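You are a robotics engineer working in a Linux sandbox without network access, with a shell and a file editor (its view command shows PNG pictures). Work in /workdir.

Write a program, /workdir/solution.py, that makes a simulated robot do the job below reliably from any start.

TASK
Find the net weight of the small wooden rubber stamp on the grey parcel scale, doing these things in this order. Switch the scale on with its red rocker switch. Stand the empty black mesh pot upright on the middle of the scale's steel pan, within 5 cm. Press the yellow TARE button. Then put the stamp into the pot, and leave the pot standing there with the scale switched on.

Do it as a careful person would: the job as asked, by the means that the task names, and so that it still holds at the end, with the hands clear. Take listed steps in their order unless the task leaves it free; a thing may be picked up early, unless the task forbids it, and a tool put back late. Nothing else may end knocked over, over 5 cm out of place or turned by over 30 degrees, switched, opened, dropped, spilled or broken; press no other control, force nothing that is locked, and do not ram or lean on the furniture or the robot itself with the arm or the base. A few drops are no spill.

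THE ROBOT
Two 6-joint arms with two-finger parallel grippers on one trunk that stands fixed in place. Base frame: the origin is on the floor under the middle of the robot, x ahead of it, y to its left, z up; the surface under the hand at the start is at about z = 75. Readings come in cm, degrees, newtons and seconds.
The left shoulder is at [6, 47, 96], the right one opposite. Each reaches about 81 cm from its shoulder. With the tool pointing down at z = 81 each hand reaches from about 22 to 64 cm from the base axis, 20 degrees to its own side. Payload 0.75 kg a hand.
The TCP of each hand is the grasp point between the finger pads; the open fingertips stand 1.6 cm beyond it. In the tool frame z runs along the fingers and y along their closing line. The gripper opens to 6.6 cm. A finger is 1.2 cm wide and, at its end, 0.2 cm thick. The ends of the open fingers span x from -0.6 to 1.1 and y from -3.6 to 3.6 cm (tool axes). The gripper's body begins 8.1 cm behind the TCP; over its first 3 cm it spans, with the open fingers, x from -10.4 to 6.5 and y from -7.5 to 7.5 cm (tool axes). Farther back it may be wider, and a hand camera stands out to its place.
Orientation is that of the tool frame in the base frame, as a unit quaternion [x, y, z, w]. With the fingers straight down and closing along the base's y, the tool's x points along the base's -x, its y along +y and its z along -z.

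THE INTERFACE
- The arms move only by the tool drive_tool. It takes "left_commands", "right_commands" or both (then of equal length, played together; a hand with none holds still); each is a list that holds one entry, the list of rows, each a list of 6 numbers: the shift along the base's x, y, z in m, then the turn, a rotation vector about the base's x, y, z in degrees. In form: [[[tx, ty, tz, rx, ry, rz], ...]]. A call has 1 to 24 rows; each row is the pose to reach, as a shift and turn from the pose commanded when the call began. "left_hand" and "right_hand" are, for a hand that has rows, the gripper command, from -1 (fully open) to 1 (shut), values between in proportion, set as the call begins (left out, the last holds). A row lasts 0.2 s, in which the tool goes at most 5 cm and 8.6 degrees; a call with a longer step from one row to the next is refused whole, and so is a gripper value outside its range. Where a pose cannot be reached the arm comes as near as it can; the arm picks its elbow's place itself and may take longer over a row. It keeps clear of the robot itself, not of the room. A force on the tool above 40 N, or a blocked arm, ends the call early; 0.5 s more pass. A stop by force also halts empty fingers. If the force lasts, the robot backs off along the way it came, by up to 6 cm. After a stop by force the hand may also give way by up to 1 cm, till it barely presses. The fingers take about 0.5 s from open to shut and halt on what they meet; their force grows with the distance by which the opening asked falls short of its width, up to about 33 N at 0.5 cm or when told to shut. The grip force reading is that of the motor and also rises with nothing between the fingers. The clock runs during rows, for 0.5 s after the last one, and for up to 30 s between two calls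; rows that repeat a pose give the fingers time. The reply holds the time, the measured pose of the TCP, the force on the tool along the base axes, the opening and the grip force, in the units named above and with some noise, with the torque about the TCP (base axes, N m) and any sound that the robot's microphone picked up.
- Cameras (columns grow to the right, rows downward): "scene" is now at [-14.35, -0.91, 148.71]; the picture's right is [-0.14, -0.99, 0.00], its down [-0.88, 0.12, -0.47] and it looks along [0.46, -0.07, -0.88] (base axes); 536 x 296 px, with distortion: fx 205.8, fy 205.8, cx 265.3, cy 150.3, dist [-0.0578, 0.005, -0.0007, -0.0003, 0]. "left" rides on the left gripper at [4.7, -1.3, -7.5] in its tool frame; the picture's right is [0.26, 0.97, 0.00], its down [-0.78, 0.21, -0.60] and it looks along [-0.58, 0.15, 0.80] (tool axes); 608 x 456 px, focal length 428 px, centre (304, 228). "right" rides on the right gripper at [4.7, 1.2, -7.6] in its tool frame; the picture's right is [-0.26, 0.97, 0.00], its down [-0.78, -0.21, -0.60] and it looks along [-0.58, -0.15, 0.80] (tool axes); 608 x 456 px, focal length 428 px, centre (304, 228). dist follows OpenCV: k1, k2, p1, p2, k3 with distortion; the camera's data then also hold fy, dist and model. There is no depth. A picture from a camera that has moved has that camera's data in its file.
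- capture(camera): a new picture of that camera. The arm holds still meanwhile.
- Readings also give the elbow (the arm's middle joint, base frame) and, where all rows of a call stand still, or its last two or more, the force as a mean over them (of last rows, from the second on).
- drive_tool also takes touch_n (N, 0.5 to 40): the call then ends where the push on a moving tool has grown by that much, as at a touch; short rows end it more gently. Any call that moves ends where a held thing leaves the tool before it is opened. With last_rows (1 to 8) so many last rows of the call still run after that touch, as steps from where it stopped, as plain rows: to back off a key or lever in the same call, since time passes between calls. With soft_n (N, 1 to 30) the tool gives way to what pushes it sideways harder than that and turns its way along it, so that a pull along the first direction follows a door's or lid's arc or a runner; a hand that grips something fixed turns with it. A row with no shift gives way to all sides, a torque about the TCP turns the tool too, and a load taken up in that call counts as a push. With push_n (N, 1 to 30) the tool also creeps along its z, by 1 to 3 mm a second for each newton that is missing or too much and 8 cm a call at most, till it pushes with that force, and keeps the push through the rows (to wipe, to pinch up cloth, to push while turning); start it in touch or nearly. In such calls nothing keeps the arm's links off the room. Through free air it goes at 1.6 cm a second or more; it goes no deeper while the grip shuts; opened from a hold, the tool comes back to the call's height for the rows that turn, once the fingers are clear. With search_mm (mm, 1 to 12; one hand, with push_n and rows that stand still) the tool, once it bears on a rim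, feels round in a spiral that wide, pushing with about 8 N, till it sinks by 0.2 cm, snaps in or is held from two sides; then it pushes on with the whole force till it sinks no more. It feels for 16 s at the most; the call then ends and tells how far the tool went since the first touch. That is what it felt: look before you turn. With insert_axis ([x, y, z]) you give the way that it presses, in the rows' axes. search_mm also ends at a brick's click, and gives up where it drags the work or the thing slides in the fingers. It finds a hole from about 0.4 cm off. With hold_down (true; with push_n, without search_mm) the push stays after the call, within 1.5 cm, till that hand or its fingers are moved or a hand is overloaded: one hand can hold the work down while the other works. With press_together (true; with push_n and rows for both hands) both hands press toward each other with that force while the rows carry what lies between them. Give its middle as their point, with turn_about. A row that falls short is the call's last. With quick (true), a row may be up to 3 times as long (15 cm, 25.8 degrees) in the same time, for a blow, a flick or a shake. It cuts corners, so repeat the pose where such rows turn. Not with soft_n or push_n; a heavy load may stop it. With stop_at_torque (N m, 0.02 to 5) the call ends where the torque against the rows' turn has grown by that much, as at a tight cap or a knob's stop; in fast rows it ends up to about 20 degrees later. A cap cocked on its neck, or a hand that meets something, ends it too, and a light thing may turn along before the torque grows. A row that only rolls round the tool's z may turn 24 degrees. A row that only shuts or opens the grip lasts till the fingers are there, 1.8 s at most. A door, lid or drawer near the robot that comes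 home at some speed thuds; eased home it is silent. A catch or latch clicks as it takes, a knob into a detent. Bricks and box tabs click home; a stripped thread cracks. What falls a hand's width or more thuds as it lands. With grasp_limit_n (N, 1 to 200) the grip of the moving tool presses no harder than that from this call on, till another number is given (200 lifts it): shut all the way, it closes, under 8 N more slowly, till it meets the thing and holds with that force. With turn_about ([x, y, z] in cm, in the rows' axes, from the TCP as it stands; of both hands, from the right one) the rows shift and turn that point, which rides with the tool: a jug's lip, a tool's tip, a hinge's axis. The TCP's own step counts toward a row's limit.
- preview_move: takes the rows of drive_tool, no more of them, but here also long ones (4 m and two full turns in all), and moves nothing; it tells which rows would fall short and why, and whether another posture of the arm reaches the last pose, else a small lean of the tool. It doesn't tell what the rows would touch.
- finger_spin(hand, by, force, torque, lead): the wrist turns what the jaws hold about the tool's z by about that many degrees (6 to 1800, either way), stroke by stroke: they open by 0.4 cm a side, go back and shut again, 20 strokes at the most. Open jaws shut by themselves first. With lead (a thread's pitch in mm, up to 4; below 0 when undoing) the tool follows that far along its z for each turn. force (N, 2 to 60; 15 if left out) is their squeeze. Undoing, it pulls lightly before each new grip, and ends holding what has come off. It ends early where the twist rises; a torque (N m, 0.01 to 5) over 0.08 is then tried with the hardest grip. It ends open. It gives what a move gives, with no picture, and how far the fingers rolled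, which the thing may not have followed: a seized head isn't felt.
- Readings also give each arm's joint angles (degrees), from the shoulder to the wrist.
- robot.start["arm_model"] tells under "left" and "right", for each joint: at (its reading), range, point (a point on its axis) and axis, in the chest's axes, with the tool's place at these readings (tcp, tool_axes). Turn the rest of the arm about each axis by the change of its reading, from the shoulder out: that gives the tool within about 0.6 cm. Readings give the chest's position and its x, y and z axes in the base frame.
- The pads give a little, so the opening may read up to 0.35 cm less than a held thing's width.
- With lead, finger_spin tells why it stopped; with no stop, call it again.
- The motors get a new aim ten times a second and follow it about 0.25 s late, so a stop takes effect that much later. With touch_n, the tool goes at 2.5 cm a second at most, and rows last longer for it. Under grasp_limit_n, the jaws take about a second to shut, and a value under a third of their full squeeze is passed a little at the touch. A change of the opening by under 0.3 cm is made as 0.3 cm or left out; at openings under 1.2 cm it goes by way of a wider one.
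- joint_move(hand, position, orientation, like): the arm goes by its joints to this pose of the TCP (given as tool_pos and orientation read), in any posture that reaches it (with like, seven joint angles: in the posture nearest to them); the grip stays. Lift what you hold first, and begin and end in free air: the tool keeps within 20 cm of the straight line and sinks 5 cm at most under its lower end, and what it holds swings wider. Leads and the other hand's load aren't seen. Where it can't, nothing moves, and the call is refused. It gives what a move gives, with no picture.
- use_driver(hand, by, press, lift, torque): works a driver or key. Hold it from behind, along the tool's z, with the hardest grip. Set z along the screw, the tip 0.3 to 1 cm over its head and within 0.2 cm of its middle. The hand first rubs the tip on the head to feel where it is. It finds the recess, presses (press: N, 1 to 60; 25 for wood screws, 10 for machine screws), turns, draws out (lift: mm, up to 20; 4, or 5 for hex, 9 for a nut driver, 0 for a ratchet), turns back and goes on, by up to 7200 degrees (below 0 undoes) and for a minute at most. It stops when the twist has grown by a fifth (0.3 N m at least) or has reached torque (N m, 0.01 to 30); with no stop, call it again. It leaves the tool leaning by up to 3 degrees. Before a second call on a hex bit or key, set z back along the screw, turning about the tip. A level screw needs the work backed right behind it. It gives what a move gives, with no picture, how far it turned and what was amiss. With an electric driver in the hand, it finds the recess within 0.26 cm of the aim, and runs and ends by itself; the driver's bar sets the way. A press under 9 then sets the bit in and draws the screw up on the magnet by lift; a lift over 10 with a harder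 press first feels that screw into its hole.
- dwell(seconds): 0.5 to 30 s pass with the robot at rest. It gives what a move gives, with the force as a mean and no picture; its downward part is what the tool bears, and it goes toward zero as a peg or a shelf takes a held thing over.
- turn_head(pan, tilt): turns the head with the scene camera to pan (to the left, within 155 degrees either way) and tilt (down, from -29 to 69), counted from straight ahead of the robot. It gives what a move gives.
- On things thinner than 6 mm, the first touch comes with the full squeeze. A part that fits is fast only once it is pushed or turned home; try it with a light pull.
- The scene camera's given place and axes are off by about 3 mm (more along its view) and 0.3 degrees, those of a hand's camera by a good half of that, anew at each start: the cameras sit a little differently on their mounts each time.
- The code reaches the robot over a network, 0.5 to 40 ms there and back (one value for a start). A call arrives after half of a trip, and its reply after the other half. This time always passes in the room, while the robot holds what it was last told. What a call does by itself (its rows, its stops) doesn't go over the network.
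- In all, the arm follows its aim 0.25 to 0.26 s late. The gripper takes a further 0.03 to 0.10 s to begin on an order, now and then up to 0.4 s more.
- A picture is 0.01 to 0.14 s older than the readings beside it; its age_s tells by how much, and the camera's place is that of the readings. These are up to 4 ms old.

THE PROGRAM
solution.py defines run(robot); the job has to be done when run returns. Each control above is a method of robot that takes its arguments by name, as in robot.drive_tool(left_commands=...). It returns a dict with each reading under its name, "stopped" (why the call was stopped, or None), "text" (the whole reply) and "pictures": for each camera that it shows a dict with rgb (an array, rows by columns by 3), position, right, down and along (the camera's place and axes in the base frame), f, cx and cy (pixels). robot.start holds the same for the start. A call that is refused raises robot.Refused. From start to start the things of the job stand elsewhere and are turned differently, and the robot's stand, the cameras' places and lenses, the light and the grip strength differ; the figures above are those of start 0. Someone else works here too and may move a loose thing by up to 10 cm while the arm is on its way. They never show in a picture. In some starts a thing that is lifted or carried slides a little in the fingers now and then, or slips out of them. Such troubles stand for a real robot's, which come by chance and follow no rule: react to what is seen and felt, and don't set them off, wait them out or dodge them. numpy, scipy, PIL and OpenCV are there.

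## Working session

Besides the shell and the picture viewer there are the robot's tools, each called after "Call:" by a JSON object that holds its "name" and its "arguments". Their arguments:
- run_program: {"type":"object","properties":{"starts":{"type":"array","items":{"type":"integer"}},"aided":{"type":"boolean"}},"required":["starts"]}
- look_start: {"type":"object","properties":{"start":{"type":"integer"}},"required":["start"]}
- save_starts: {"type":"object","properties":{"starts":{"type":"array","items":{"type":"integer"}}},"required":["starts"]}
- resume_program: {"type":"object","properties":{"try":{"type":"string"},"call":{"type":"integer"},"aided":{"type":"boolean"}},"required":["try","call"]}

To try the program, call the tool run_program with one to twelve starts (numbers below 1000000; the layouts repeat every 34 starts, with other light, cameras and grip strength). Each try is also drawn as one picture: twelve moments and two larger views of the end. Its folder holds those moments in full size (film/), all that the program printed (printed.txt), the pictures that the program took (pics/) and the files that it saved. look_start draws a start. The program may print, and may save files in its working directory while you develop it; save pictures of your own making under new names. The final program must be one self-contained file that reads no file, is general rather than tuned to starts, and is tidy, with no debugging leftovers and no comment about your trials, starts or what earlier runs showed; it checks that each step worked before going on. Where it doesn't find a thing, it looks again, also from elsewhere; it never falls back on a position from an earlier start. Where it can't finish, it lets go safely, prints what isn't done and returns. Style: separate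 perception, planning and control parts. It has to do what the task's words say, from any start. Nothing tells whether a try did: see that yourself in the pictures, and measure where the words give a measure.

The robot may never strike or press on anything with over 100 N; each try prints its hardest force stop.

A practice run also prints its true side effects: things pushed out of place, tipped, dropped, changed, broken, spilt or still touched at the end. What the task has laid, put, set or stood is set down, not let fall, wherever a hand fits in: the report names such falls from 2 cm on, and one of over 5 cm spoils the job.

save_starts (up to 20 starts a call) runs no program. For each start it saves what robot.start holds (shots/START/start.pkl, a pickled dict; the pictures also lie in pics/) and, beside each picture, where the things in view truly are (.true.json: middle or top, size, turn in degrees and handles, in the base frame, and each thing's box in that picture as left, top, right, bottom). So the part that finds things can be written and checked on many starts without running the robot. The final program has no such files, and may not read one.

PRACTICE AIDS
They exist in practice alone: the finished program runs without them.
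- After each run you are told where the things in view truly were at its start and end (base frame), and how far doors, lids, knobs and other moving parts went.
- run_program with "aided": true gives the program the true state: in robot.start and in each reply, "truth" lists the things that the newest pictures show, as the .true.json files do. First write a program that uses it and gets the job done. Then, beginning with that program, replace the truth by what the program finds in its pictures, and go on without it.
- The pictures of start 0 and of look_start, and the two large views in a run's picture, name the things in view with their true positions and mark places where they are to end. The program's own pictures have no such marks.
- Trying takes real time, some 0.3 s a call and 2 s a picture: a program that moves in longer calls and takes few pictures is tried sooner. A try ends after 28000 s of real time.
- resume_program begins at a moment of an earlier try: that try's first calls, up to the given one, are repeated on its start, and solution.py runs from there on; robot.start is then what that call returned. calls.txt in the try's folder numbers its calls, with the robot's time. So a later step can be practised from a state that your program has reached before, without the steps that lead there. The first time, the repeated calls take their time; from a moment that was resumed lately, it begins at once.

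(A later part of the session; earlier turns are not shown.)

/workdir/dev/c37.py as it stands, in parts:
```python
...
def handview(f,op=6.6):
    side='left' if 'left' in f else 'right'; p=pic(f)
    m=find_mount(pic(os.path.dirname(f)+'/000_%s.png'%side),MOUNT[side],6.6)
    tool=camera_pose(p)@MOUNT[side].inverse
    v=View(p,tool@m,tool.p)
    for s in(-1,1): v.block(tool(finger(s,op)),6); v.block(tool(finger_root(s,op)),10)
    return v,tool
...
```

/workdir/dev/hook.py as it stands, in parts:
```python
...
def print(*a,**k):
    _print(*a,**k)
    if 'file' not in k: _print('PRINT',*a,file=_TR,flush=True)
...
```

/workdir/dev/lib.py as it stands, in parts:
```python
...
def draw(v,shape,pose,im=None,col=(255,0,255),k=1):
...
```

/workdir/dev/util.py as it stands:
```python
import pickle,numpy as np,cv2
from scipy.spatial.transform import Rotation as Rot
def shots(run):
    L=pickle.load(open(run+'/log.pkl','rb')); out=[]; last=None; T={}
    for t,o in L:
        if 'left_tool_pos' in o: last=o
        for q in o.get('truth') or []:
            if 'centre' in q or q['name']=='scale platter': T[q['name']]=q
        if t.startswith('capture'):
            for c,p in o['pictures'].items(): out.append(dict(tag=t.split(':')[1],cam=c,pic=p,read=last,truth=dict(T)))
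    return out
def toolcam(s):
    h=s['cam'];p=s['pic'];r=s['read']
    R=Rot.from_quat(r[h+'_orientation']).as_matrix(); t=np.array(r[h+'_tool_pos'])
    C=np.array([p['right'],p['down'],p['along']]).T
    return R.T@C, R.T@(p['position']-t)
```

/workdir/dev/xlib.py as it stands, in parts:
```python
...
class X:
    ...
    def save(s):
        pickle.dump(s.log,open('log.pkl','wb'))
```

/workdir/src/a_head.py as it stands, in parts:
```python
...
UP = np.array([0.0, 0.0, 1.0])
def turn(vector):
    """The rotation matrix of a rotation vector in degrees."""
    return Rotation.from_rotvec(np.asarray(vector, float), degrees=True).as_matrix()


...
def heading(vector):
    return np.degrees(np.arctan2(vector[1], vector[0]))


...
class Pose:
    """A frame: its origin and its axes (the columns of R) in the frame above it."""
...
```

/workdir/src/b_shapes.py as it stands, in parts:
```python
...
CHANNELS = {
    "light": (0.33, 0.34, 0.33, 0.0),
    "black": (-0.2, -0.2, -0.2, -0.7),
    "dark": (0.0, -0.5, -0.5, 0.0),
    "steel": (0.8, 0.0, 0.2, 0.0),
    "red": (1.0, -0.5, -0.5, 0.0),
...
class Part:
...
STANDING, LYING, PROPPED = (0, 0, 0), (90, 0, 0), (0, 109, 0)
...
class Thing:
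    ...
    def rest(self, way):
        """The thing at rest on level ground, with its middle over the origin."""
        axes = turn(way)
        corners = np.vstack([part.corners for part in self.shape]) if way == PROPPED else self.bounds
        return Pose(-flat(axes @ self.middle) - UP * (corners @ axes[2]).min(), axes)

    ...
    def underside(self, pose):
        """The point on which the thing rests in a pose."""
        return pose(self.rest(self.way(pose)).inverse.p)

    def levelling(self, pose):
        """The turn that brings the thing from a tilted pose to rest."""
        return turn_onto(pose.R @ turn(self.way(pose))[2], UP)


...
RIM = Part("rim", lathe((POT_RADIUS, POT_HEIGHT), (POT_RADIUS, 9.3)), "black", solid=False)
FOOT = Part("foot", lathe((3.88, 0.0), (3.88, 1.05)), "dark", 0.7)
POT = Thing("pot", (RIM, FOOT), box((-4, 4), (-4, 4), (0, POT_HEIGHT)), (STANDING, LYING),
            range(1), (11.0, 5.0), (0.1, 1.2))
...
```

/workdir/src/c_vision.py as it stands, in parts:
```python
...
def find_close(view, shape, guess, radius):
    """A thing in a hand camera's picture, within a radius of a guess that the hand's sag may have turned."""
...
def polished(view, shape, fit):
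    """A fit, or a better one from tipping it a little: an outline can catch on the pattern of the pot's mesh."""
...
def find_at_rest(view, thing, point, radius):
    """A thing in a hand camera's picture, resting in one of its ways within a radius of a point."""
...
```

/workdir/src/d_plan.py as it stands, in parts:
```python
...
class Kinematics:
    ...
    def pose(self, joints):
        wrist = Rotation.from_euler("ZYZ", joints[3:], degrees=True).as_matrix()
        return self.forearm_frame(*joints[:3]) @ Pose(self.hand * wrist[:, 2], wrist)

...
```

View /workdir/m0.png

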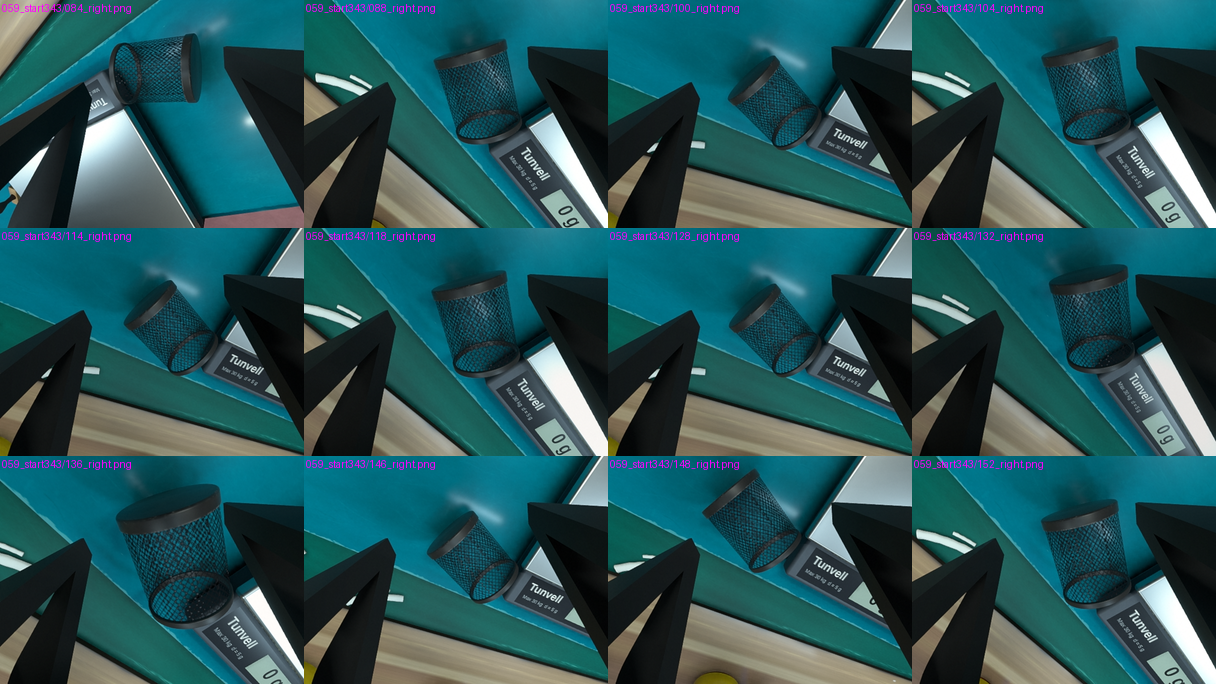

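```bash
cd /workdir && mkdir -p keep/343 && cp runs/059_start343/pics/{000,084,088,100,104,114,118,128,132,136,146,148,152}_right.* keep/343/ && cat > dev/c54.py <<'EOF'
from c37 import *
pt=np.array([48.3,-30.4,75.]); ims=[]
def show(n,t,g): print(n,t,'%.2f'%g.score,POT.underside(g.pose),'lev %.1f'%np.linalg.norm(POT.levelling(g.pose)),'lean %.0f hd %.0f'%(g.pose.lean,heading(g.pose.R[:,2])),{k:round(float(x),2) for k,x in g.support.items()})
for a,bs in(('084',['088']),('100',['104']),('128',['132','136']),('148',['152'])):
    v,tool=handview('/workdir/keep/343/%s_right.png'%a)
    f=find_at_rest(v,POT,pt,15.); show(a,'rest',f); ims.append(draw(v,POT.shape,f.pose))
    for b in bs:
        v,tool=handview('/workdir/keep/343/%s_right.png'%b)
        f=find_close(v,POT.shape,f.pose,3.5); show(b,'  close',f); ims.append(draw(v,POT.shape,f.pose))
        g=polished(v,POT.shape,f); show(b,'  polished',g)
save([i[0:380,170:500] for i in ims],'m0.png',5,.8)
EOF
cd dev; python3 c54.py
```

```text
084 rest 0.65 [ 49.02 -30.74  75.26] lev 1.3 lean 91 hd 68 {'rim': 0.65, 'foot': 0.65}
088   close 0.51 [ 48.8  -30.09  75.04] lev 1.0 lean 91 hd 69 {'rim': 0.62, 'foot': 0.35}
088   polished 0.53 [ 48.93 -30.14  75.05] lev 2.0 lean 91 hd 69 {'rim': 0.65, 'foot': 0.36}
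100 rest 0.59 [ 49.41 -29.89  74.14] lev 2.7 lean 88 hd 71 {'rim': 0.69, 'foot': 0.46}
104   close 0.54 [ 48.89 -29.92  73.86] lev 3.2 lean 88 hd 70 {'rim': 0.66, 'foot': 0.37}
104   polished 0.55 [ 49.02 -29.95  73.85] lev 2.5 lean 87 hd 70 {'rim': 0.68, 'foot': 0.37}
128 rest 0.63 [ 49.16 -29.81  74.14] lev 5.6 lean 88 hd 71 {'rim': 0.72, 'foot': 0.5}
132   close 0.56 [ 48.3  -29.82  73.94] lev 9.7 lean 88 hd 70 {'rim': 0.64, 'foot': 0.43}
132   polished 0.61 [ 48.33 -29.84  73.92] lev 9.0 lean 88 hd 70 {'rim': 0.66, 'foot': 0.54}
136   close 0.56 [ 48.04 -29.85  74.32] lev 10.0 lean 88 hd 70 {'rim': 0.59, 'foot': 0.52}
136   polished 0.56 [ 48.18 -29.88  74.27] lev 8.2 lean 88 hd 70 {'rim': 0.6, 'foot': 0.51}
148 rest 0.71 [ 49.41 -30.15  74.87] lev 4.2 lean 91 hd 68 {'rim': 0.73, 'foot': 0.67}
152   close 0.55 [ 48.91 -30.49  75.68] lev 7.6 lean 90 hd 69 {'rim': 0.7, 'foot': 0.34}
152   polished 0.58 [ 48.95 -30.49  75.65] lev 8.2 lean 91 hd 69 {'rim': 0.71, 'foot': 0.38}
```

View /workdir/m0.png

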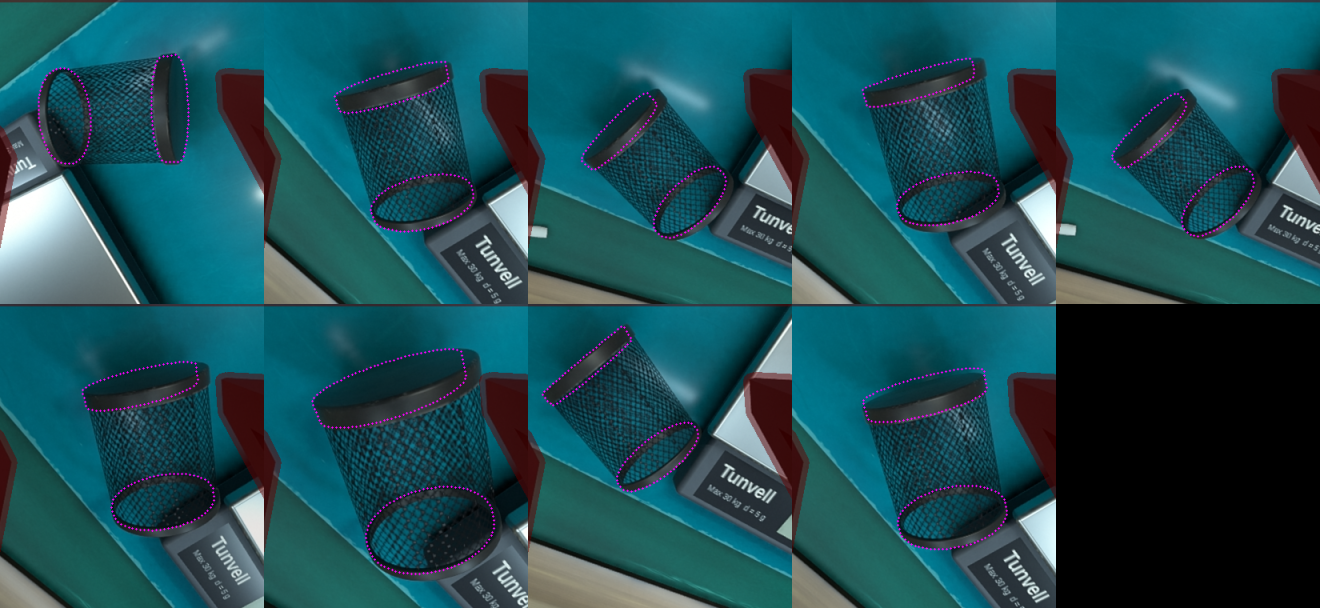

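```bash
cd /workdir && cat > dev/c55.py <<'EOF'
from c37 import *
import lib
cv2.setNumThreads(1)
CHANNELS['mix']=(0.,-.4,-.4,-.45)
SH={c:(RIM,Part("foot",FOOT.corners,c,.7)) for c in('dark','black','mix')}
pt=np.array([48.3,-30.4,75.]); ims=[]
for c,sh in SH.items():
    o=[]
    for b in('084','088','100','104','118','128','132','136','148','152'):
        v,tool=handview('/workdir/keep/343/%s_right.png'%b)
        g=Pose(pt+[1,.5,0],turn(UP*160))@POT.rest(LYING)
        f=find_close(v,sh,g,3.5); o.append([f.score,f.support['rim'],f.support['foot'],*f.pose(POT.middle),heading(f.pose.R[:,2]),np.linalg.norm(POT.levelling(f.pose))])
        if b in('088','100','104','132','136') and c!='dark': ims.append(draw(v,sh,f.pose))
    print(c); print(np.array(o).T)
save([i[0:380,170:500] for i in ims],'m0.png',5,.8)
EOF
cd dev; python3 c55.py
```

```text
dark
[[  0.6    0.53   0.59   0.53   0.51   0.61   0.6    0.58   0.65   0.57]
 [  0.58   0.66   0.62   0.63   0.64   0.62   0.74   0.65   0.66   0.74]
 [  0.63   0.34   0.55   0.4    0.31   0.58   0.4    0.48   0.63   0.33]
 [ 48.96  48.53  49.06  48.99  48.55  49.04  48.8   48.65  49.16  48.43]
 [-30.61 -30.23 -29.98 -30.12 -30.36 -30.   -30.23 -30.17 -29.99 -30.27]
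 [ 79.35  79.65  79.03  77.83  79.57  79.07  78.94  78.9   78.86  79.64]
 [ 67.11  68.5   68.61  70.16  68.51  68.56  69.64  70.04  68.47  68.6 ]
 [  1.7    1.07   1.     4.34   3.34   1.07   2.12   2.11   0.91   3.48]]
black
[[  0.63   0.52   0.67   0.55   0.49   0.67   0.6    0.55   0.69   0.58]
 [  0.61   0.64   0.62   0.63   0.59   0.61   0.62   0.61   0.71   0.61]
 [  0.66   0.34   0.72   0.43   0.35   0.77   0.56   0.47   0.65   0.53]
 [ 49.15  48.74  49.05  49.    48.76  49.04  48.88  48.7   49.16  48.8 ]
 [-30.58 -30.12 -30.   -30.1  -30.2  -30.04 -30.14 -30.16 -30.   -30.02]
 [ 79.04  79.28  79.06  77.8   79.12  79.11  77.87  78.88  78.87  78.98]
 [ 69.05  69.36  68.68  70.27  69.22  68.8   70.14  70.43  68.52  69.47]
 [  1.58   3.7    0.85   4.28   1.1    4.19   1.17   2.3    5.53   0.88]]
mix
[[  0.63   0.52   0.68   0.56   0.49   0.65   0.62   0.54   0.69   0.59]
 [  0.57   0.61   0.62   0.61   0.61   0.59   0.59   0.46   0.71   0.57]
 [  0.73   0.39   0.76   0.48   0.32   0.74   0.65   0.66   0.67   0.61]
 [ 48.96  49.12  49.07  49.    48.77  49.07  48.88  48.41  49.16  48.82]
 [-30.61 -29.96 -29.98 -30.12 -30.18 -30.   -30.14 -30.2  -30.   -30.01]
 [ 79.35  77.82  79.03  77.82  79.09  79.04  77.85  79.02  78.87  78.93]
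 [ 67.04  70.74  68.67  70.09  69.22  68.71  70.09  68.43  68.52  69.52]
 [  1.35   2.23   0.82   4.21   1.23   4.14   1.01   0.42   5.53   0.75]]
```

View /workdir/m0.png

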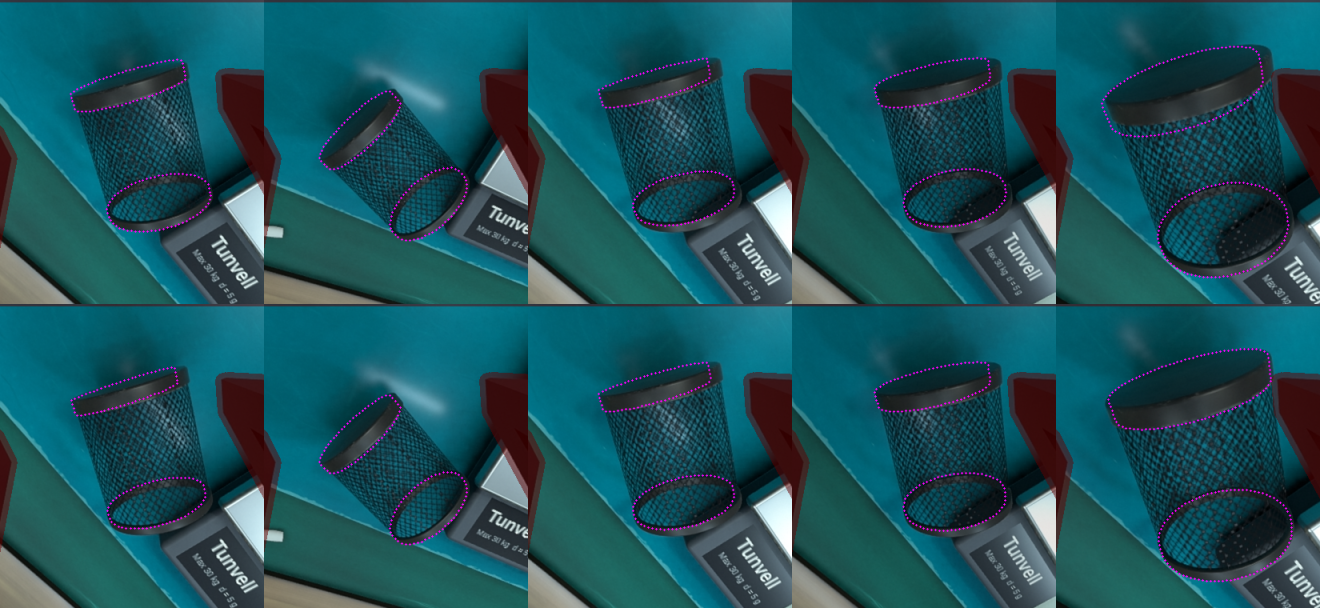

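```bash
cd /workdir && cat mk.sh && wc -l src/*.py && cat src/f_job.py
```

```text
#!/bin/sh
cd /workdir
if [ "$1" = final ]; then cat src/*.py > solution.py; else cat src/*.py dev/hook.py > solution.py; fi
python3 -c "import ast;ast.parse(open('solution.py').read())"
   84 src/a_head.py
  151 src/b_shapes.py
  372 src/c_vision.py
  387 src/d_plan.py
  248 src/e_hand.py
  392 src/f_job.py
 1634 total
HEAD_LOOKS = ((0, 50), (20, 54), (-20, 54))
HAND_LOOKS = box((50, 33), (-25, 25, 0, -48, 48), (0,))
SURE, LIKELY = 0.78, 0.6  # scores of a fit
MOST_TILT = 13.0  # of a resting thing, as a hand sees it
MOST_NEW_TILT = 7.0  # the same, where the hand has hardly moved since its last look


class Scout:
    """Looks for the things, with the head and with the hands, and keeps the world up to date."""

    def __init__(self, body):
        self.body = body
        self.world = World()
        self.first_places = {}
        self.misses = {}  # per thing, where a hand has looked for it in vain

    def locate(self, *things):
        self.body.park()
        view = self.body.scene(*HEAD_LOOKS[0])
        for thing in things:
            last = self.world.pop(thing, None)
            self.world[thing] = self._search(thing, view, last)
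            self.first_places.setdefault(thing, thing.underside(self.world[thing]))

    def _search(self, thing, view, last):
        """Look with the head; what it leaves in doubt, or shows lying, is looked at with a hand."""
        leads = []
        for look in HEAD_LOOKS:
            view = view if look == HEAD_LOOKS[0] else self.body.scene(*look)
            for fit in self._scene_fits(thing, view, last):
                missed = np.linalg.norm(fit.pose.p - self.misses.get(thing, np.inf)) < 2.0
                if fit.score > SURE and not missed and not is_lying(fit.pose):
                    return fit.pose
                leads.append(fit)
        points = []
        for fit in sorted(leads, key=lambda fit: -fit.score):
            if fit.score > LIKELY and all(np.linalg.norm(fit.pose.p - point) > 8.0 for point in points):
                points.append(thing.underside(fit.pose))
        for point in [*points[:3], *HAND_LOOKS]:
            pose = self._search_from_above(thing, self.world.ground(point))
            if pose is not None:
                self.misses.pop(thing, None)
                return pose
        raise Setback(f"the {thing.name} can't be found")

    def _scene_fits(self, thing, view, last):
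        """Fits of a thing in a scene picture: standing near its last place, then anywhere in each of its ways."""
        if thing is SCALE:
            pose = find_scale(view, np.array([48.0, 0.0, BENCH_HEIGHT + PAN_HEIGHT]), 26)
            yield from [Fit(pose, {}, {}, 1.0)] if pose else []
            return
        near = [(self.world.ground(last.p), 3)] if last else []
        wide = [(self.world[SCALE].p, 22)] + [(np.array([45.0, y, BENCH_HEIGHT]), 26) for y in (-25, 25)]
        for areas, way in [(near, STANDING), *product([wide], thing.ways)]:
            fits = [fit for middle, radius in areas
                    for fit in find_far(view, thing.shape, thing.postures(middle, way), radius)]
            yield from sorted((fit for fit in fits if self.world.bears(thing, fit.pose)), key=lambda fit: -fit.score)

    def _search_from_above(self, thing, point):
        hand, _ = self.aim_camera(point, 33.0)
        view = hand.view()
        fit = find_at_rest(view, thing, point, 15.0)
        if fit.score > LIKELY and np.linalg.norm(thing.levelling(fit.pose)) < MOST_TILT:
            return hand.straighten(view, thing, fit.pose)
        return None

    def aim_camera(self, point, distance, avoid=()):
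        """Bring a hand's camera over a point; return the hand and its line of sight."""
        near = {side: hand.tool for side, hand in self.body.hands.items()}
        side, tool, sight = plan_look(self.body.arms, self.world, point, near, distance, avoid)
        hand = self.body.take_turn(side)
        hand.travel(tool, 1.0)
        return hand, sight

    def look_at(self, hand, thing, guess, radius, most_tilt=MOST_TILT):
        """A hand's view of a thing near a guess, the fit in that view, and where the thing is for this hand."""
        view = hand.view()
        for part in hand.load.thing.shape if hand.load else ():
            view.block((hand.tool @ hand.load.held)(part.corners), 6)
        fit = find_close(view, thing.shape, guess, radius)
        if fit.score < (0.4 if hand.load else LIKELY) or np.linalg.norm(thing.levelling(fit.pose)) > most_tilt:
            self.misses[thing] = self.world[thing].p
            raise Setback(f"the {thing.name} isn't where it was seen")
        return view, fit, hand.straighten(view, thing, fit.pose)

    def close_in(self, hand, thing, contact):
        """Come down over a thing, looking on the way; return where it is for this hand.

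        contact gives the tool's pose at the thing for a pose of the thing."""
        def over(pose):
            return [hover(thing, pose, contact(pose), height) for height in thing.looks]

        hand.travel(over(self.world[thing])[0], 0.8)
        pose = self.look_at(hand, thing, self.world[thing], 3.5)[2]
        for _ in range(4):
            high, low = over(pose)
            if np.linalg.norm(flat(low.p - hand.tool.p)) > 2.5:
                hand.move(high, 0.8)
            else:
                hand.move(low, 0.25)
            pose = self.look_at(hand, thing, pose, 2.0)[2]
            if np.linalg.norm(over(pose)[1].p - hand.tool.p) < 0.8:
                return pose
        raise Setback(f"the hand doesn't settle over the {thing.name}")

    def check_load(self, hand):
        """See whether and how a hand still holds its thing."""
        load = hand.load
        if hand.opening < load.thing.widths[0]:
            raise Setback(f"the {load.thing.name} has slipped out of the fingers")
        fit = find_held(hand.view(), load.thing.shape, hand.tool, load.held)
        if fit:
            load.held = hand.tool.inverse @ fit.pose

    def read_scale(self):
        """What the display shows, as read_digits tells it; where glare hides it, it is seen from elsewhere."""
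        sights, texts = [], []
        for _ in range(4):
            hand, sight = self.aim_camera(self.world[SCALE](DISPLAY.mean(0)), 22.0, sights)
            sights.append(sight)
            view, fit, _ = self.look_at(hand, SCALE, self.world[SCALE], 3.5)
            text = read_display(view, fit.pose)
            if text or text == "" and text in texts:
                return text
            texts.append(text)
        return None

    def stamp_is_in_pot(self):
        for _ in range(2):
            pot = self.world[POT]
            hand, _ = self.aim_camera(pot((0, 0, POT_HEIGHT)), 20.0)
            view, fit, _ = self.look_at(hand, POT, pot, 3.5)
            share = wood_in_pot(view, fit.pose)
            if share is not None:
                return share > 0.04
        raise Setback("the pot's floor can't be seen")


class Handler:
    """Presses, picks up and sets down."""

    def __init__(self, body, scout):
        self.body, self.scout, self.world = body, scout, scout.world

    def press(self, spot):
        """Press a spot of the scale's panel with the shut fingers; tell whether it clicked."""
        side, axes = plan_press(self.body.arms, self.world, self.world[SCALE](spot))
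        hand = self.body.take_turn(side)
        point = self.scout.close_in(hand, SCALE, lambda scale: pressing_pose(scale(spot), axes))(spot)
        contact = pressing_pose(point, axes)
        hand.grip(0)
        hand.move(contact.shifted(UP * 1.0), 0.12, 1.0, point)
        clicked = hand.push(2.5)
        hand.move(contact.shifted(UP * 6.0), 1.5)
        hand.grip(FULL_OPENING)
        return clicked

    def pick_up(self, hand, thing, grip, cramped=False):
        """Grip a thing and lift it to carrying height; where it is cramped, the fingers come down narrowed."""
        pose = self.scout.close_in(hand, thing, grip)
        if cramped:
            hand.grip(NARROW_OPENING)
        hand.move(grip(pose).shifted(-2.5 * is_lying(pose) * grip(pose).R[:, 2]), 0.15, 1.5)
        with suppress(Setback):
            pose = self.scout.look_at(hand, thing, pose, 1.0)[2]
        hand.move(grip(pose), 0.15, 1.5)
        held, place = hand.tool.inverse @ pose, thing.underside(pose)
        hand.grip(0)
        if not thing.widths[0] < hand.opening < thing.widths[1]:
            raise Setback(f"the fingers have missed the {thing.name}")
        hand.load = Load(thing, held, place, thing.way(pose))
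        hand.move(hand.tool.shifted(UP * (self.world[SCALE].p[2] + CARRY_HEIGHT - place[2])), 1.0, 2.0)
        self.scout.check_load(hand)

    def holding_pose(self, hand, point):
        return plan_hold(hand.arm, self.world, hand.load, point, hand.reading)

    def hold_at(self, hand, point, within):
        """Carry the load till its underside is at a point."""
        hand.move(self.holding_pose(hand, point), within, 2.0, point)
        self.scout.check_load(hand)

    def set_down(self, hand, point):
        self.hold_at(hand, point + CARRY_HEIGHT * UP, 0.5)
        self.hold_at(hand, point + 1.5 * UP, 0.25)
        if not hand.feel_down(4.0):
            raise Setback(f"nothing bears the {hand.load.thing.name}")
        self.let_go(hand, 3.6)

    def lower_into_pot(self, hand):
        """Bring the stamp over the pot, lower it to the pot's floor and let it go."""
        pot, load = self.world[POT], hand.load
        over_rim = UP * (POT_HEIGHT + 1.0)
        inward = unit(flat(hand.arm.shoulder - pot.p))
        entry = self.holding_pose(hand, pot.p + over_rim)
        hand.move(entry.shifted(10.5 * inward + CARRY_HEIGHT * UP - over_rim), 1.0, 2.0)
        hand.move(entry.shifted(10.5 * inward + 0.7 * UP), 1.0, 2.0)
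        for back in (4.0, 0.0, 0.0):
            self.hold_at(hand, pot.p + over_rim + back * (inward + 0.2 * UP), 0.15 + 0.2 * back)
            pot = self.scout.look_at(hand, POT, pot, 2.5)[2]
        entry = self.holding_pose(hand, pot.p + over_rim)
        hand.move(entry.shifted(UP * -3.0), 0.15, 0.7, pot.p + over_rim - 3 * UP)
        pot = self.scout.look_at(hand, POT, pot, 1.0, MOST_NEW_TILT)[2]
        self.scout.check_load(hand)
        low, gap = plan_lowering(hand.arm, pot, entry, load.held, hand.opening)
        hand.move(low.shifted(UP * 1.5), 0.2, 0.8)
        hand.feel_down(hand.tool.p[2] - low.p[2] + gap + 1.0)
        if hand.tool.p[2] > low.p[2] + 1.2:
            raise Setback("the stamp doesn't go down into the pot")
        self.let_go(hand, 0.6, entry)

    def let_go(self, hand, by, way_out=None):
        """Open the fingers by so much, draw back to a pose or upward, and open them fully there."""
        hand.grip(hand.opening + by)
        hand.load = None
        if way_out:
            hand.move(way_out, 1.5, 1.0)
        else:
            hand.rise(hand.tool.p[2] + 6.0)
        hand.grip(FULL_OPENING)

    def take_home(self, hand):
        """Lift a hand's load clear of everything, turn it as it is to rest, and set it down on its home."""
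        load = hand.load
        past_pot = load.thing is STAMP and self.world.is_over_pan(hand.tool.p)
        height = self.world[SCALE].p[2] + CARRY_HEIGHT + (POT_HEIGHT if past_pot else 3.0)
        hand.rise(height + np.linalg.norm(load.held.p))
        low = load.home + 1.5 * UP
        hand.move(self.holding_pose(hand, low).shifted(UP * (height - low[2])), 1.0, 2.0)
        self.set_down(hand, load.home)

    def stand_up(self, hand, thing, point):
        """Stand a lying thing on a point; if it lies the wrong way for the hand to do that, only turn it."""
        cost, grip = plan_righting(hand.arm, self.world, thing, self.world[thing])
        awkward = cost > 4.0
        if awkward and thing is POT:
            self.drag_pot(hand)
            return
        if awkward:
            cost, grip = plan_relaying(hand.arm, self.world)
        if cost >= NO_ROOM:
            raise Setback(f"the fingers have no room at the {thing.name}")
        self.pick_up(hand, thing, grip, cramped=True)
        hand.load.home, hand.load.way = point, hand.load.way if awkward else STANDING
        self.take_home(hand)

    def drag_pot(self, hand):
        grip, shift, angle = plan_dragging(hand.arm, self.world)
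        pot = self.scout.close_in(hand, POT, grip)
        hand.move(grip(pot).shifted(UP), 0.15, 1.5)
        if not hand.feel_down(2.5):
            raise Setback("the fingers have missed the pot")
        hand.drag(shift, angle)
        self.let_go(hand, FULL_OPENING)

    def free_hands(self):
        """Set down what a setback has left in a hand, and draw back with open fingers."""
        for hand in self.body.hands.values():
            if hand.load and hand.opening > hand.load.thing.widths[0]:
                try:
                    self.take_home(hand)
                except Setback:
                    hand.feel_down(hand.tool.p[2] - BENCH_HEIGHT)
                    self.let_go(hand, 0.6)
            hand.load = None
            if hand.opening < FULL_OPENING - 0.3:
                hand.grip(max(hand.opening, 3.2))
                hand.rise(BENCH_HEIGHT + TRAVEL_HEIGHT)
                hand.grip(FULL_OPENING)


# How far from the middle of the pan the pot may be seen. The task allows 5, and putting the stamp in may shift it.
WELL_CENTRED, CENTRED = 3.5, 4.4
MOST_ATTEMPTS = 18


class Job:
    """The task's steps in their order, each checked before the next."""

    def __init__(self, robot):
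        self.body = Body(robot)
        self.scout = Scout(self.body)
        self.handler = Handler(self.body, self.scout)
        self.world = self.scout.world
        self.switched_on = self.tared = self.stamp_lifted = self.stamp_in_pot = False
        self.weight = None
        self.rocker_spots = cycle(ROCKER_ON)
        self.placings = 0
        self.drift = {side: np.zeros(3) for side in self.body.hands}  # how far from its aim it has stood the pot

    @property
    def pot_stands(self):
        return self.world.pot_offset < (CENTRED if self.tared or self.placings > 2 else WELL_CENTRED)

    def open_steps(self):
        steps = ((self.switched_on, self.switch_on, "switching the scale on"),
                 (self.pot_stands, self.stand_pot, "standing the pot on the middle of the pan"),
                 (self.tared, self.tare, "pressing TARE"),
                 (self.stamp_in_pot, self.put_stamp, "putting the stamp into the pot"))
        return [(step, name) for done, step, name in steps if not done]

    def switch_on(self):
        clicked = self.handler.press(next(self.rocker_spots))
        text = self.scout.read_scale()
        if text == "" or text is None and not clicked:
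            raise Setback("the display stays dark")
        self.switched_on = True

    def stand_pot(self):
        world, body = self.world, self.body
        self.tared = self.stamp_in_pot = False
        if STAMP not in self.scout.first_places:
            self.scout.locate(STAMP)
        hand = body.take_turn(body.nearest_side(world[POT].p))
        spot = plan_spot(body.arms, world[SCALE], hand.side, body.nearest_side(self.scout.first_places[STAMP]))
        if is_lying(world[POT]):
            self.handler.stand_up(hand, POT, spot)
            return
        grips = [partial(wall_grip, wall=wall) for wall in (-1, 1)]
        grip = plan_transfer(hand.arm, world, POT, grips, spot + CARRY_HEIGHT * UP)
        self.handler.pick_up(hand, POT, grip, cramped=self.stamp_lifted)
        self.handler.set_down(hand, spot - self.drift[hand.side])
        self.placings += 1
        self.scout.locate(SCALE, POT)
        if np.linalg.norm(world[POT].p - spot) < 4.0:
            self.drift[hand.side] += flat(world[POT].p - spot)
        if not self.pot_stands:
            raise Setback("the pot stands too far from the middle of the pan")

    def tare(self):
        """Press TARE, unless an earlier tare has to hold because the stamp already weighs on the pan."""
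        if not self.stamp_lifted or self.scout.read_scale() in ("0", ""):
            clicked = self.handler.press(TARE)
            text = self.scout.read_scale()
            self.switched_on = text != ""
            if text != "0" and not (text is None and clicked):
                raise Setback("the display doesn't show 0")
        self.tared = True

    def put_stamp(self):
        world, body, scout = self.world, self.body, self.scout
        if not (self.stamp_lifted and scout.stamp_is_in_pot()):
            scout.locate(STAMP)
            hand = body.take_turn(body.nearest_side(world[STAMP].p))
            if is_lying(world[STAMP]):
                vacated = scout.first_places[STAMP], scout.first_places[POT]
                self.handler.stand_up(hand, STAMP, min(vacated, key=lambda p: np.linalg.norm(p - hand.arm.shoulder)))
                return
            grip = plan_transfer(hand.arm, world, STAMP, [knob_grip], world[POT].p + UP * (POT_HEIGHT + 1.0))
            self.handler.pick_up(hand, STAMP, grip)
            self.stamp_lifted = True
            self.handler.lower_into_pot(hand)
            if not scout.stamp_is_in_pot():
                raise Setback("the stamp isn't in the pot")
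        self.stamp_in_pot = True
        self.weight = scout.read_scale()

    def attempt_next_step(self):
        """Clear the hands, see how things stand and try the first open step; tell whether the job is done."""
        self.handler.free_hands()
        self.scout.locate(SCALE, POT)
        for step, _ in self.open_steps():
            step()
            return False
        return True

    def withdraw(self):
        self.handler.free_hands()
        self.body.park()
        return True

    def run(self):
        persist(self.attempt_next_step, MOST_ATTEMPTS)
        persist(self.withdraw, 3)
        for _, name in self.open_steps():
            print(f"Not done: {name}.")
        if self.weight:
            print(f"The stamp's net weight is {self.weight} g.")


def persist(action, attempts):
    """Repeat an action, through setbacks, till it tells that it is done."""
    for _ in range(attempts):
        try:
            if action():
                return
        except Setback as setback:
            print(f"Setback: {setback}.")


def run(robot):
    Job(robot).run()
```

```bash
cd /workdir && cat src/e_hand.py
```

```text
# ---------------------------------------------------------------------------------------------
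# Control
# ---------------------------------------------------------------------------------------------

MOST_PUSH = 36.0  # N
BEARING_FORCE = 16.0  # N; more upward force than the joints' friction accounts for
JOINT_PLAY = np.array([0.18, 0.85, 0.32, 0.1, 0.25, 0.15])  # how far each joint's friction holds it behind its aim


class Setback(Exception):
    """An attempt at a step has failed; the step may be tried again."""


class Body:
    """The robot, its latest readings and its scene camera."""

    def __init__(self, robot):
        self.robot = robot
        self.readings = robot.start
        self.chest = Pose(np.array(robot.start["chest position"]), np.array(robot.start["chest axes"]).T)
        self.sounds = []
        self.hands = {side: Hand(self, side) for side in ("left", "right")}
        self.arms = {side: hand.arm for side, hand in self.hands.items()}

    def call(self, control, **arguments):
        try:
            self.readings = getattr(self.robot, control)(**arguments)
        except self.robot.Refused as refusal:
            raise Setback(f"the robot refused a move ({refusal})")
        self.sounds += [line for line in self.readings["text"].splitlines() if line.startswith("heard")]
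        return self.readings

    def heard(self, sound):
        return any(sound in line for line in self.sounds)

    def picture(self, camera):
        return self.robot.capture(camera=camera)["pictures"][camera]

    def nearest_side(self, point):
        return min(self.arms, key=lambda side: np.linalg.norm(point - self.arms[side].shoulder))

    def take_turn(self, side):
        """The hand of that side, with the other one out of its way."""
        self.hands["left" if side == "right" else "right"].park()
        return self.hands[side]

    def park(self):
        for hand in sorted(self.hands.values(), key=lambda hand: hand.tool.p[2]):
            hand.park()

    def scene(self, pan, tilt):
        """A new view of the scene camera, with the grippers left out."""
        if not np.allclose(self.readings["head pan, tilt"], (pan, tilt), atol=1.0):
            self.call("turn_head", pan=pan, tilt=tilt)
        view = View(self.picture("scene"))
        for hand in self.hands.values():
            view.block(hand.tool(box((-10, 6.5), (-7.5, 7.5), (-8, -13))), 1)
            for side in (-1, 1):
                view.block(hand.tool(np.vstack([finger(side, hand.opening), finger_root(side, hand.opening)])), 2)
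        return view


class Hand:
    """One arm with its gripper and camera.

    The joints' readings miss some degrees of sag. Each look at a thing whose upright is known updates
    a correction for that, and all poses given to or by this class are the corrected ones."""

    def __init__(self, body, side):
        self.body, self.side = body, side
        self.arm = Kinematics(body.robot.start["arm_model"][side], body.chest)
        picture = body.robot.start["pictures"][side]
        self.stated_mount = self.reading.inverse @ camera_pose(picture)
        self.mount = find_mount(picture, self.stated_mount, self.opening)
        self.correction = np.eye(3)
        self.play = np.zeros(6)
        self.command = self.reading  # the sum of all commands; only its changes are used
        self.load = None

    def _read(self, name):
        return np.array(self.body.readings[f"{self.side}_{name}"])

    @property
    def reading(self):
        return Pose(self._read("tool_pos"), Rotation.from_quat(self._read("orientation")).as_matrix())

    @property
    def tool(self):
        return Pose(self.reading.p, self.correction @ self.reading.R)

    @property
    def opening(self):
        return float(self._read("opening"))

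    @property
    def force(self):
        return self._read("wrist_force")

    def view(self):
        picture = self.body.picture(self.side)
        reading = camera_pose(picture) @ self.stated_mount.inverse
        tool = Pose(reading.p, self.correction @ reading.R)
        view = View(picture, tool @ self.mount, tool.p)
        for side in (-1, 1):
            view.block(tool(finger(side, self.opening)), 6)
            view.block(tool(finger_root(side, self.opening)), 10)
        return view

    def straighten(self, view, thing, seen):
        """Take the tilt of a resting thing, as seen, for the hand's own; return the thing's pose."""
        if thing is STAMP and is_lying(seen):  # too small to lie level on an uneven bench
            return seen
        fix = thing.levelling(seen)
        self.correction = turn(fix) @ self.correction
        return seen.turned(fix, view.pivot)

    def _drive(self, rows, **options):
        """Drive through poses, each given as its shift and turn from the last command."""
        self.command = self.command.turned(rows[-1][3:]).shifted(rows[-1][:3])
        rows = [[float(value) for value in row * (0.01, 0.01, 0.01, 1, 1, 1)] for row in np.array(rows)]
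        return self.body.call("drive_tool", **{f"{self.side}_commands": [rows]}, **options)

    def _follow(self, path, rest=2):
        """Drive along poses as they should read, each joint led by the play that its friction asks for."""
        joints, play = self.arm.joints(path[0]), self.play
        offset = self.arm.joints(self.reading) - joints
        aims = [self.arm.pose(joints + play)]
        for pose in path[1:]:
            change = wrapped(self.arm.joints(pose) - joints)
            joints = joints + change
            play = np.clip(play + 12 * JOINT_PLAY * change, -JOINT_PLAY, JOINT_PLAY)
            start, aim = aims[-1], self.arm.pose(joints + play)
            shift, rotation = aim.p - start.p, turn_vector(aim.R @ start.R.T)
            count = int(max(np.linalg.norm(shift) / 4.5, np.linalg.norm(rotation) / 8.3)) + 1
            aims += [start.turned(rotation * k / count).shifted(shift * k / count) for k in range(1, count + 1)]
        aims += [aims[-1]] * rest
        for first in range(0, len(aims) - 1, 24):
            reply = self._drive([aims[first].step_to(aim) for aim in aims[first + 1:first + 25]])
            if reply["stopped"]:
                self.play = np.zeros(6)
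                return reply["stopped"]
            if "out of reach" in reply["text"]:
                break
        self.play = np.clip(play + wrapped(joints + offset - self.arm.joints(self.reading)), -JOINT_PLAY, JOINT_PLAY)
        return None

    def _target(self, goal, pivot=None):
        target = Pose(goal.p, self.correction.T @ goal.R)
        return self.arm.leaned_into_reach(target, goal.p if pivot is None else pivot)

    def move(self, goal, within=0.5, step=2.5, pivot=None):
        """Go to a pose, and correct till the tool is within that distance of it."""
        target = self._target(goal, pivot)
        stops = 0
        for _ in range(7):
            miss = np.linalg.norm((target.p - self.reading.p) * (1.0, 1.0, 0.6))
            if miss < within and np.linalg.norm(turn_vector(target.R @ self.reading.R.T)) < 0.6 + 3 * within:
                return
            stopped = self._follow(self.arm.path(self.reading, target, step), 4 if within < 0.3 else 2)
            if stopped and self.load and self.opening < self.load.thing.widths[0]:
                raise Setback(f"the {self.load.thing.name} has slipped out of the fingers")
            if stopped:
                stops += 1
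                if stops > (2 if self.arm.stretch(self.reading) > EASY_STRETCH else 0):
                    raise Setback(f"a force has stopped the {self.side} arm")
            elif self.force[2] > BEARING_FORCE and self.reading.p[2] > target.p[2] + 0.2:
                raise Setback(f"the {self.side} hand has come down on something")
        if np.linalg.norm(target.p - self.reading.p) > within + 0.8:
            raise Setback(f"the {self.side} arm can't get to its place")

    def _over(self, pose, height, stretch=FULL_STRETCH):
        """A pose raised to that height, and drawn in to that stretch of the arm."""
        raised = self.arm.raised(Pose(pose.p, self.correction.T @ pose.R), height, stretch)
        return Pose(raised.p, pose.R)

    def rise(self, height):
        if self.tool.p[2] < height - 1.0:
            self.move(self._over(self.tool, height), 1.5)

    def travel(self, goal, within=0.5):
        """Go to a pose by way of a height that is clear of all things, the arm well bent on the way."""
        height = BENCH_HEIGHT + TRAVEL_HEIGHT
        if np.linalg.norm(flat(goal.p - self.tool.p)) > 4 or np.linalg.norm(turn_vector(goal.R @ self.tool.R.T)) > 20:
            self.rise(height)
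            for pose, stretch in ((self.tool, EASY_STRETCH), (goal, EASY_STRETCH), (goal, FULL_STRETCH)):
                self.move(self._over(pose, height, stretch), 2.0, 3.5)
        self.move(goal, within)

    def park(self):
        """Stand clear of the things and of the scene camera's view."""
        place = self.arm.shoulder + (23.0, -0.06 * self.arm.shoulder[1], 9.0)
        if np.linalg.norm(place - self.tool.p) > 4:
            self.rise(BENCH_HEIGHT + TRAVEL_HEIGHT)
            roll = np.clip(self.arm.joints(self.reading)[5], -150, 150)
            self.move(Pose(place, tool_axes(self.arm.bearing(place), 0, roll)), 3.0, 3.5)
        self.correction = np.eye(3)

    def grip(self, opening):
        """Open the fingers that wide; 0 shuts them."""
        command = float(np.clip(1 - 2 * opening / FULL_OPENING, -1, 1))
        self._drive([[0.0] * 6] * 3, **{f"{self.side}_hand": command})

    def _sink(self, depth):
        """Step down by at most that depth, steering the tool along the vertical; yield each step's descent.

        Left to themselves, the soft joints would let the tool slide sideways as the force on it grows."""
        start = self.reading
        stopped = self._follow([start, start.shifted(-0.25 * UP)])
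        for _ in range(int(4 * depth) + 30):
            height = self.reading.p[2]
            if stopped or height < start.p[2] - depth:
                return
            step = 0.6 * self.reading.step_to(start)
            step[2] = -0.25
            stopped = self._drive([step] * 3)["stopped"]
            yield height - self.reading.p[2]

    def feel_down(self, depth):
        """Step down by at most that depth; tell whether something has come to bear the tool or its load."""
        lag, friction = 0.0, 7.0
        for sunk in self._sink(depth):
            lag = max(0.0, lag + 0.22 - sunk)
            if sunk > 0.18:
                friction = max(friction, self.force[2])
            if lag > 0.9 or self.force[2] > friction + 4.0:
                return True
        return bool(self.body.readings["stopped"])

    def drag(self, shift, angle):
        """Shift the tool and then turn it about the vertical, keeping up its push on what it bears on."""
        for step in np.concatenate([shift, 0 * UP]), np.concatenate([0 * UP, angle * UP]):
            if self._drive([step * share for share in np.linspace(0, 1, 24)])["stopped"]:
                return

    def push(self, depth):
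        """Push straight down, by at most that depth, and come back the same way; tell whether something clicked."""
        command, play = self.command, self.play
        self.body.sounds.clear()
        for _ in self._sink(depth):
            if self.body.heard("click") or np.linalg.norm(self.force) > MOST_PUSH:
                break
        if not self.body.readings["stopped"]:
            way_back = self.command.step_to(command)
            self._drive([way_back * min(k / 5, 1.0) for k in range(1, 8)])
            self.play = play
        return self.body.heard("click")
```

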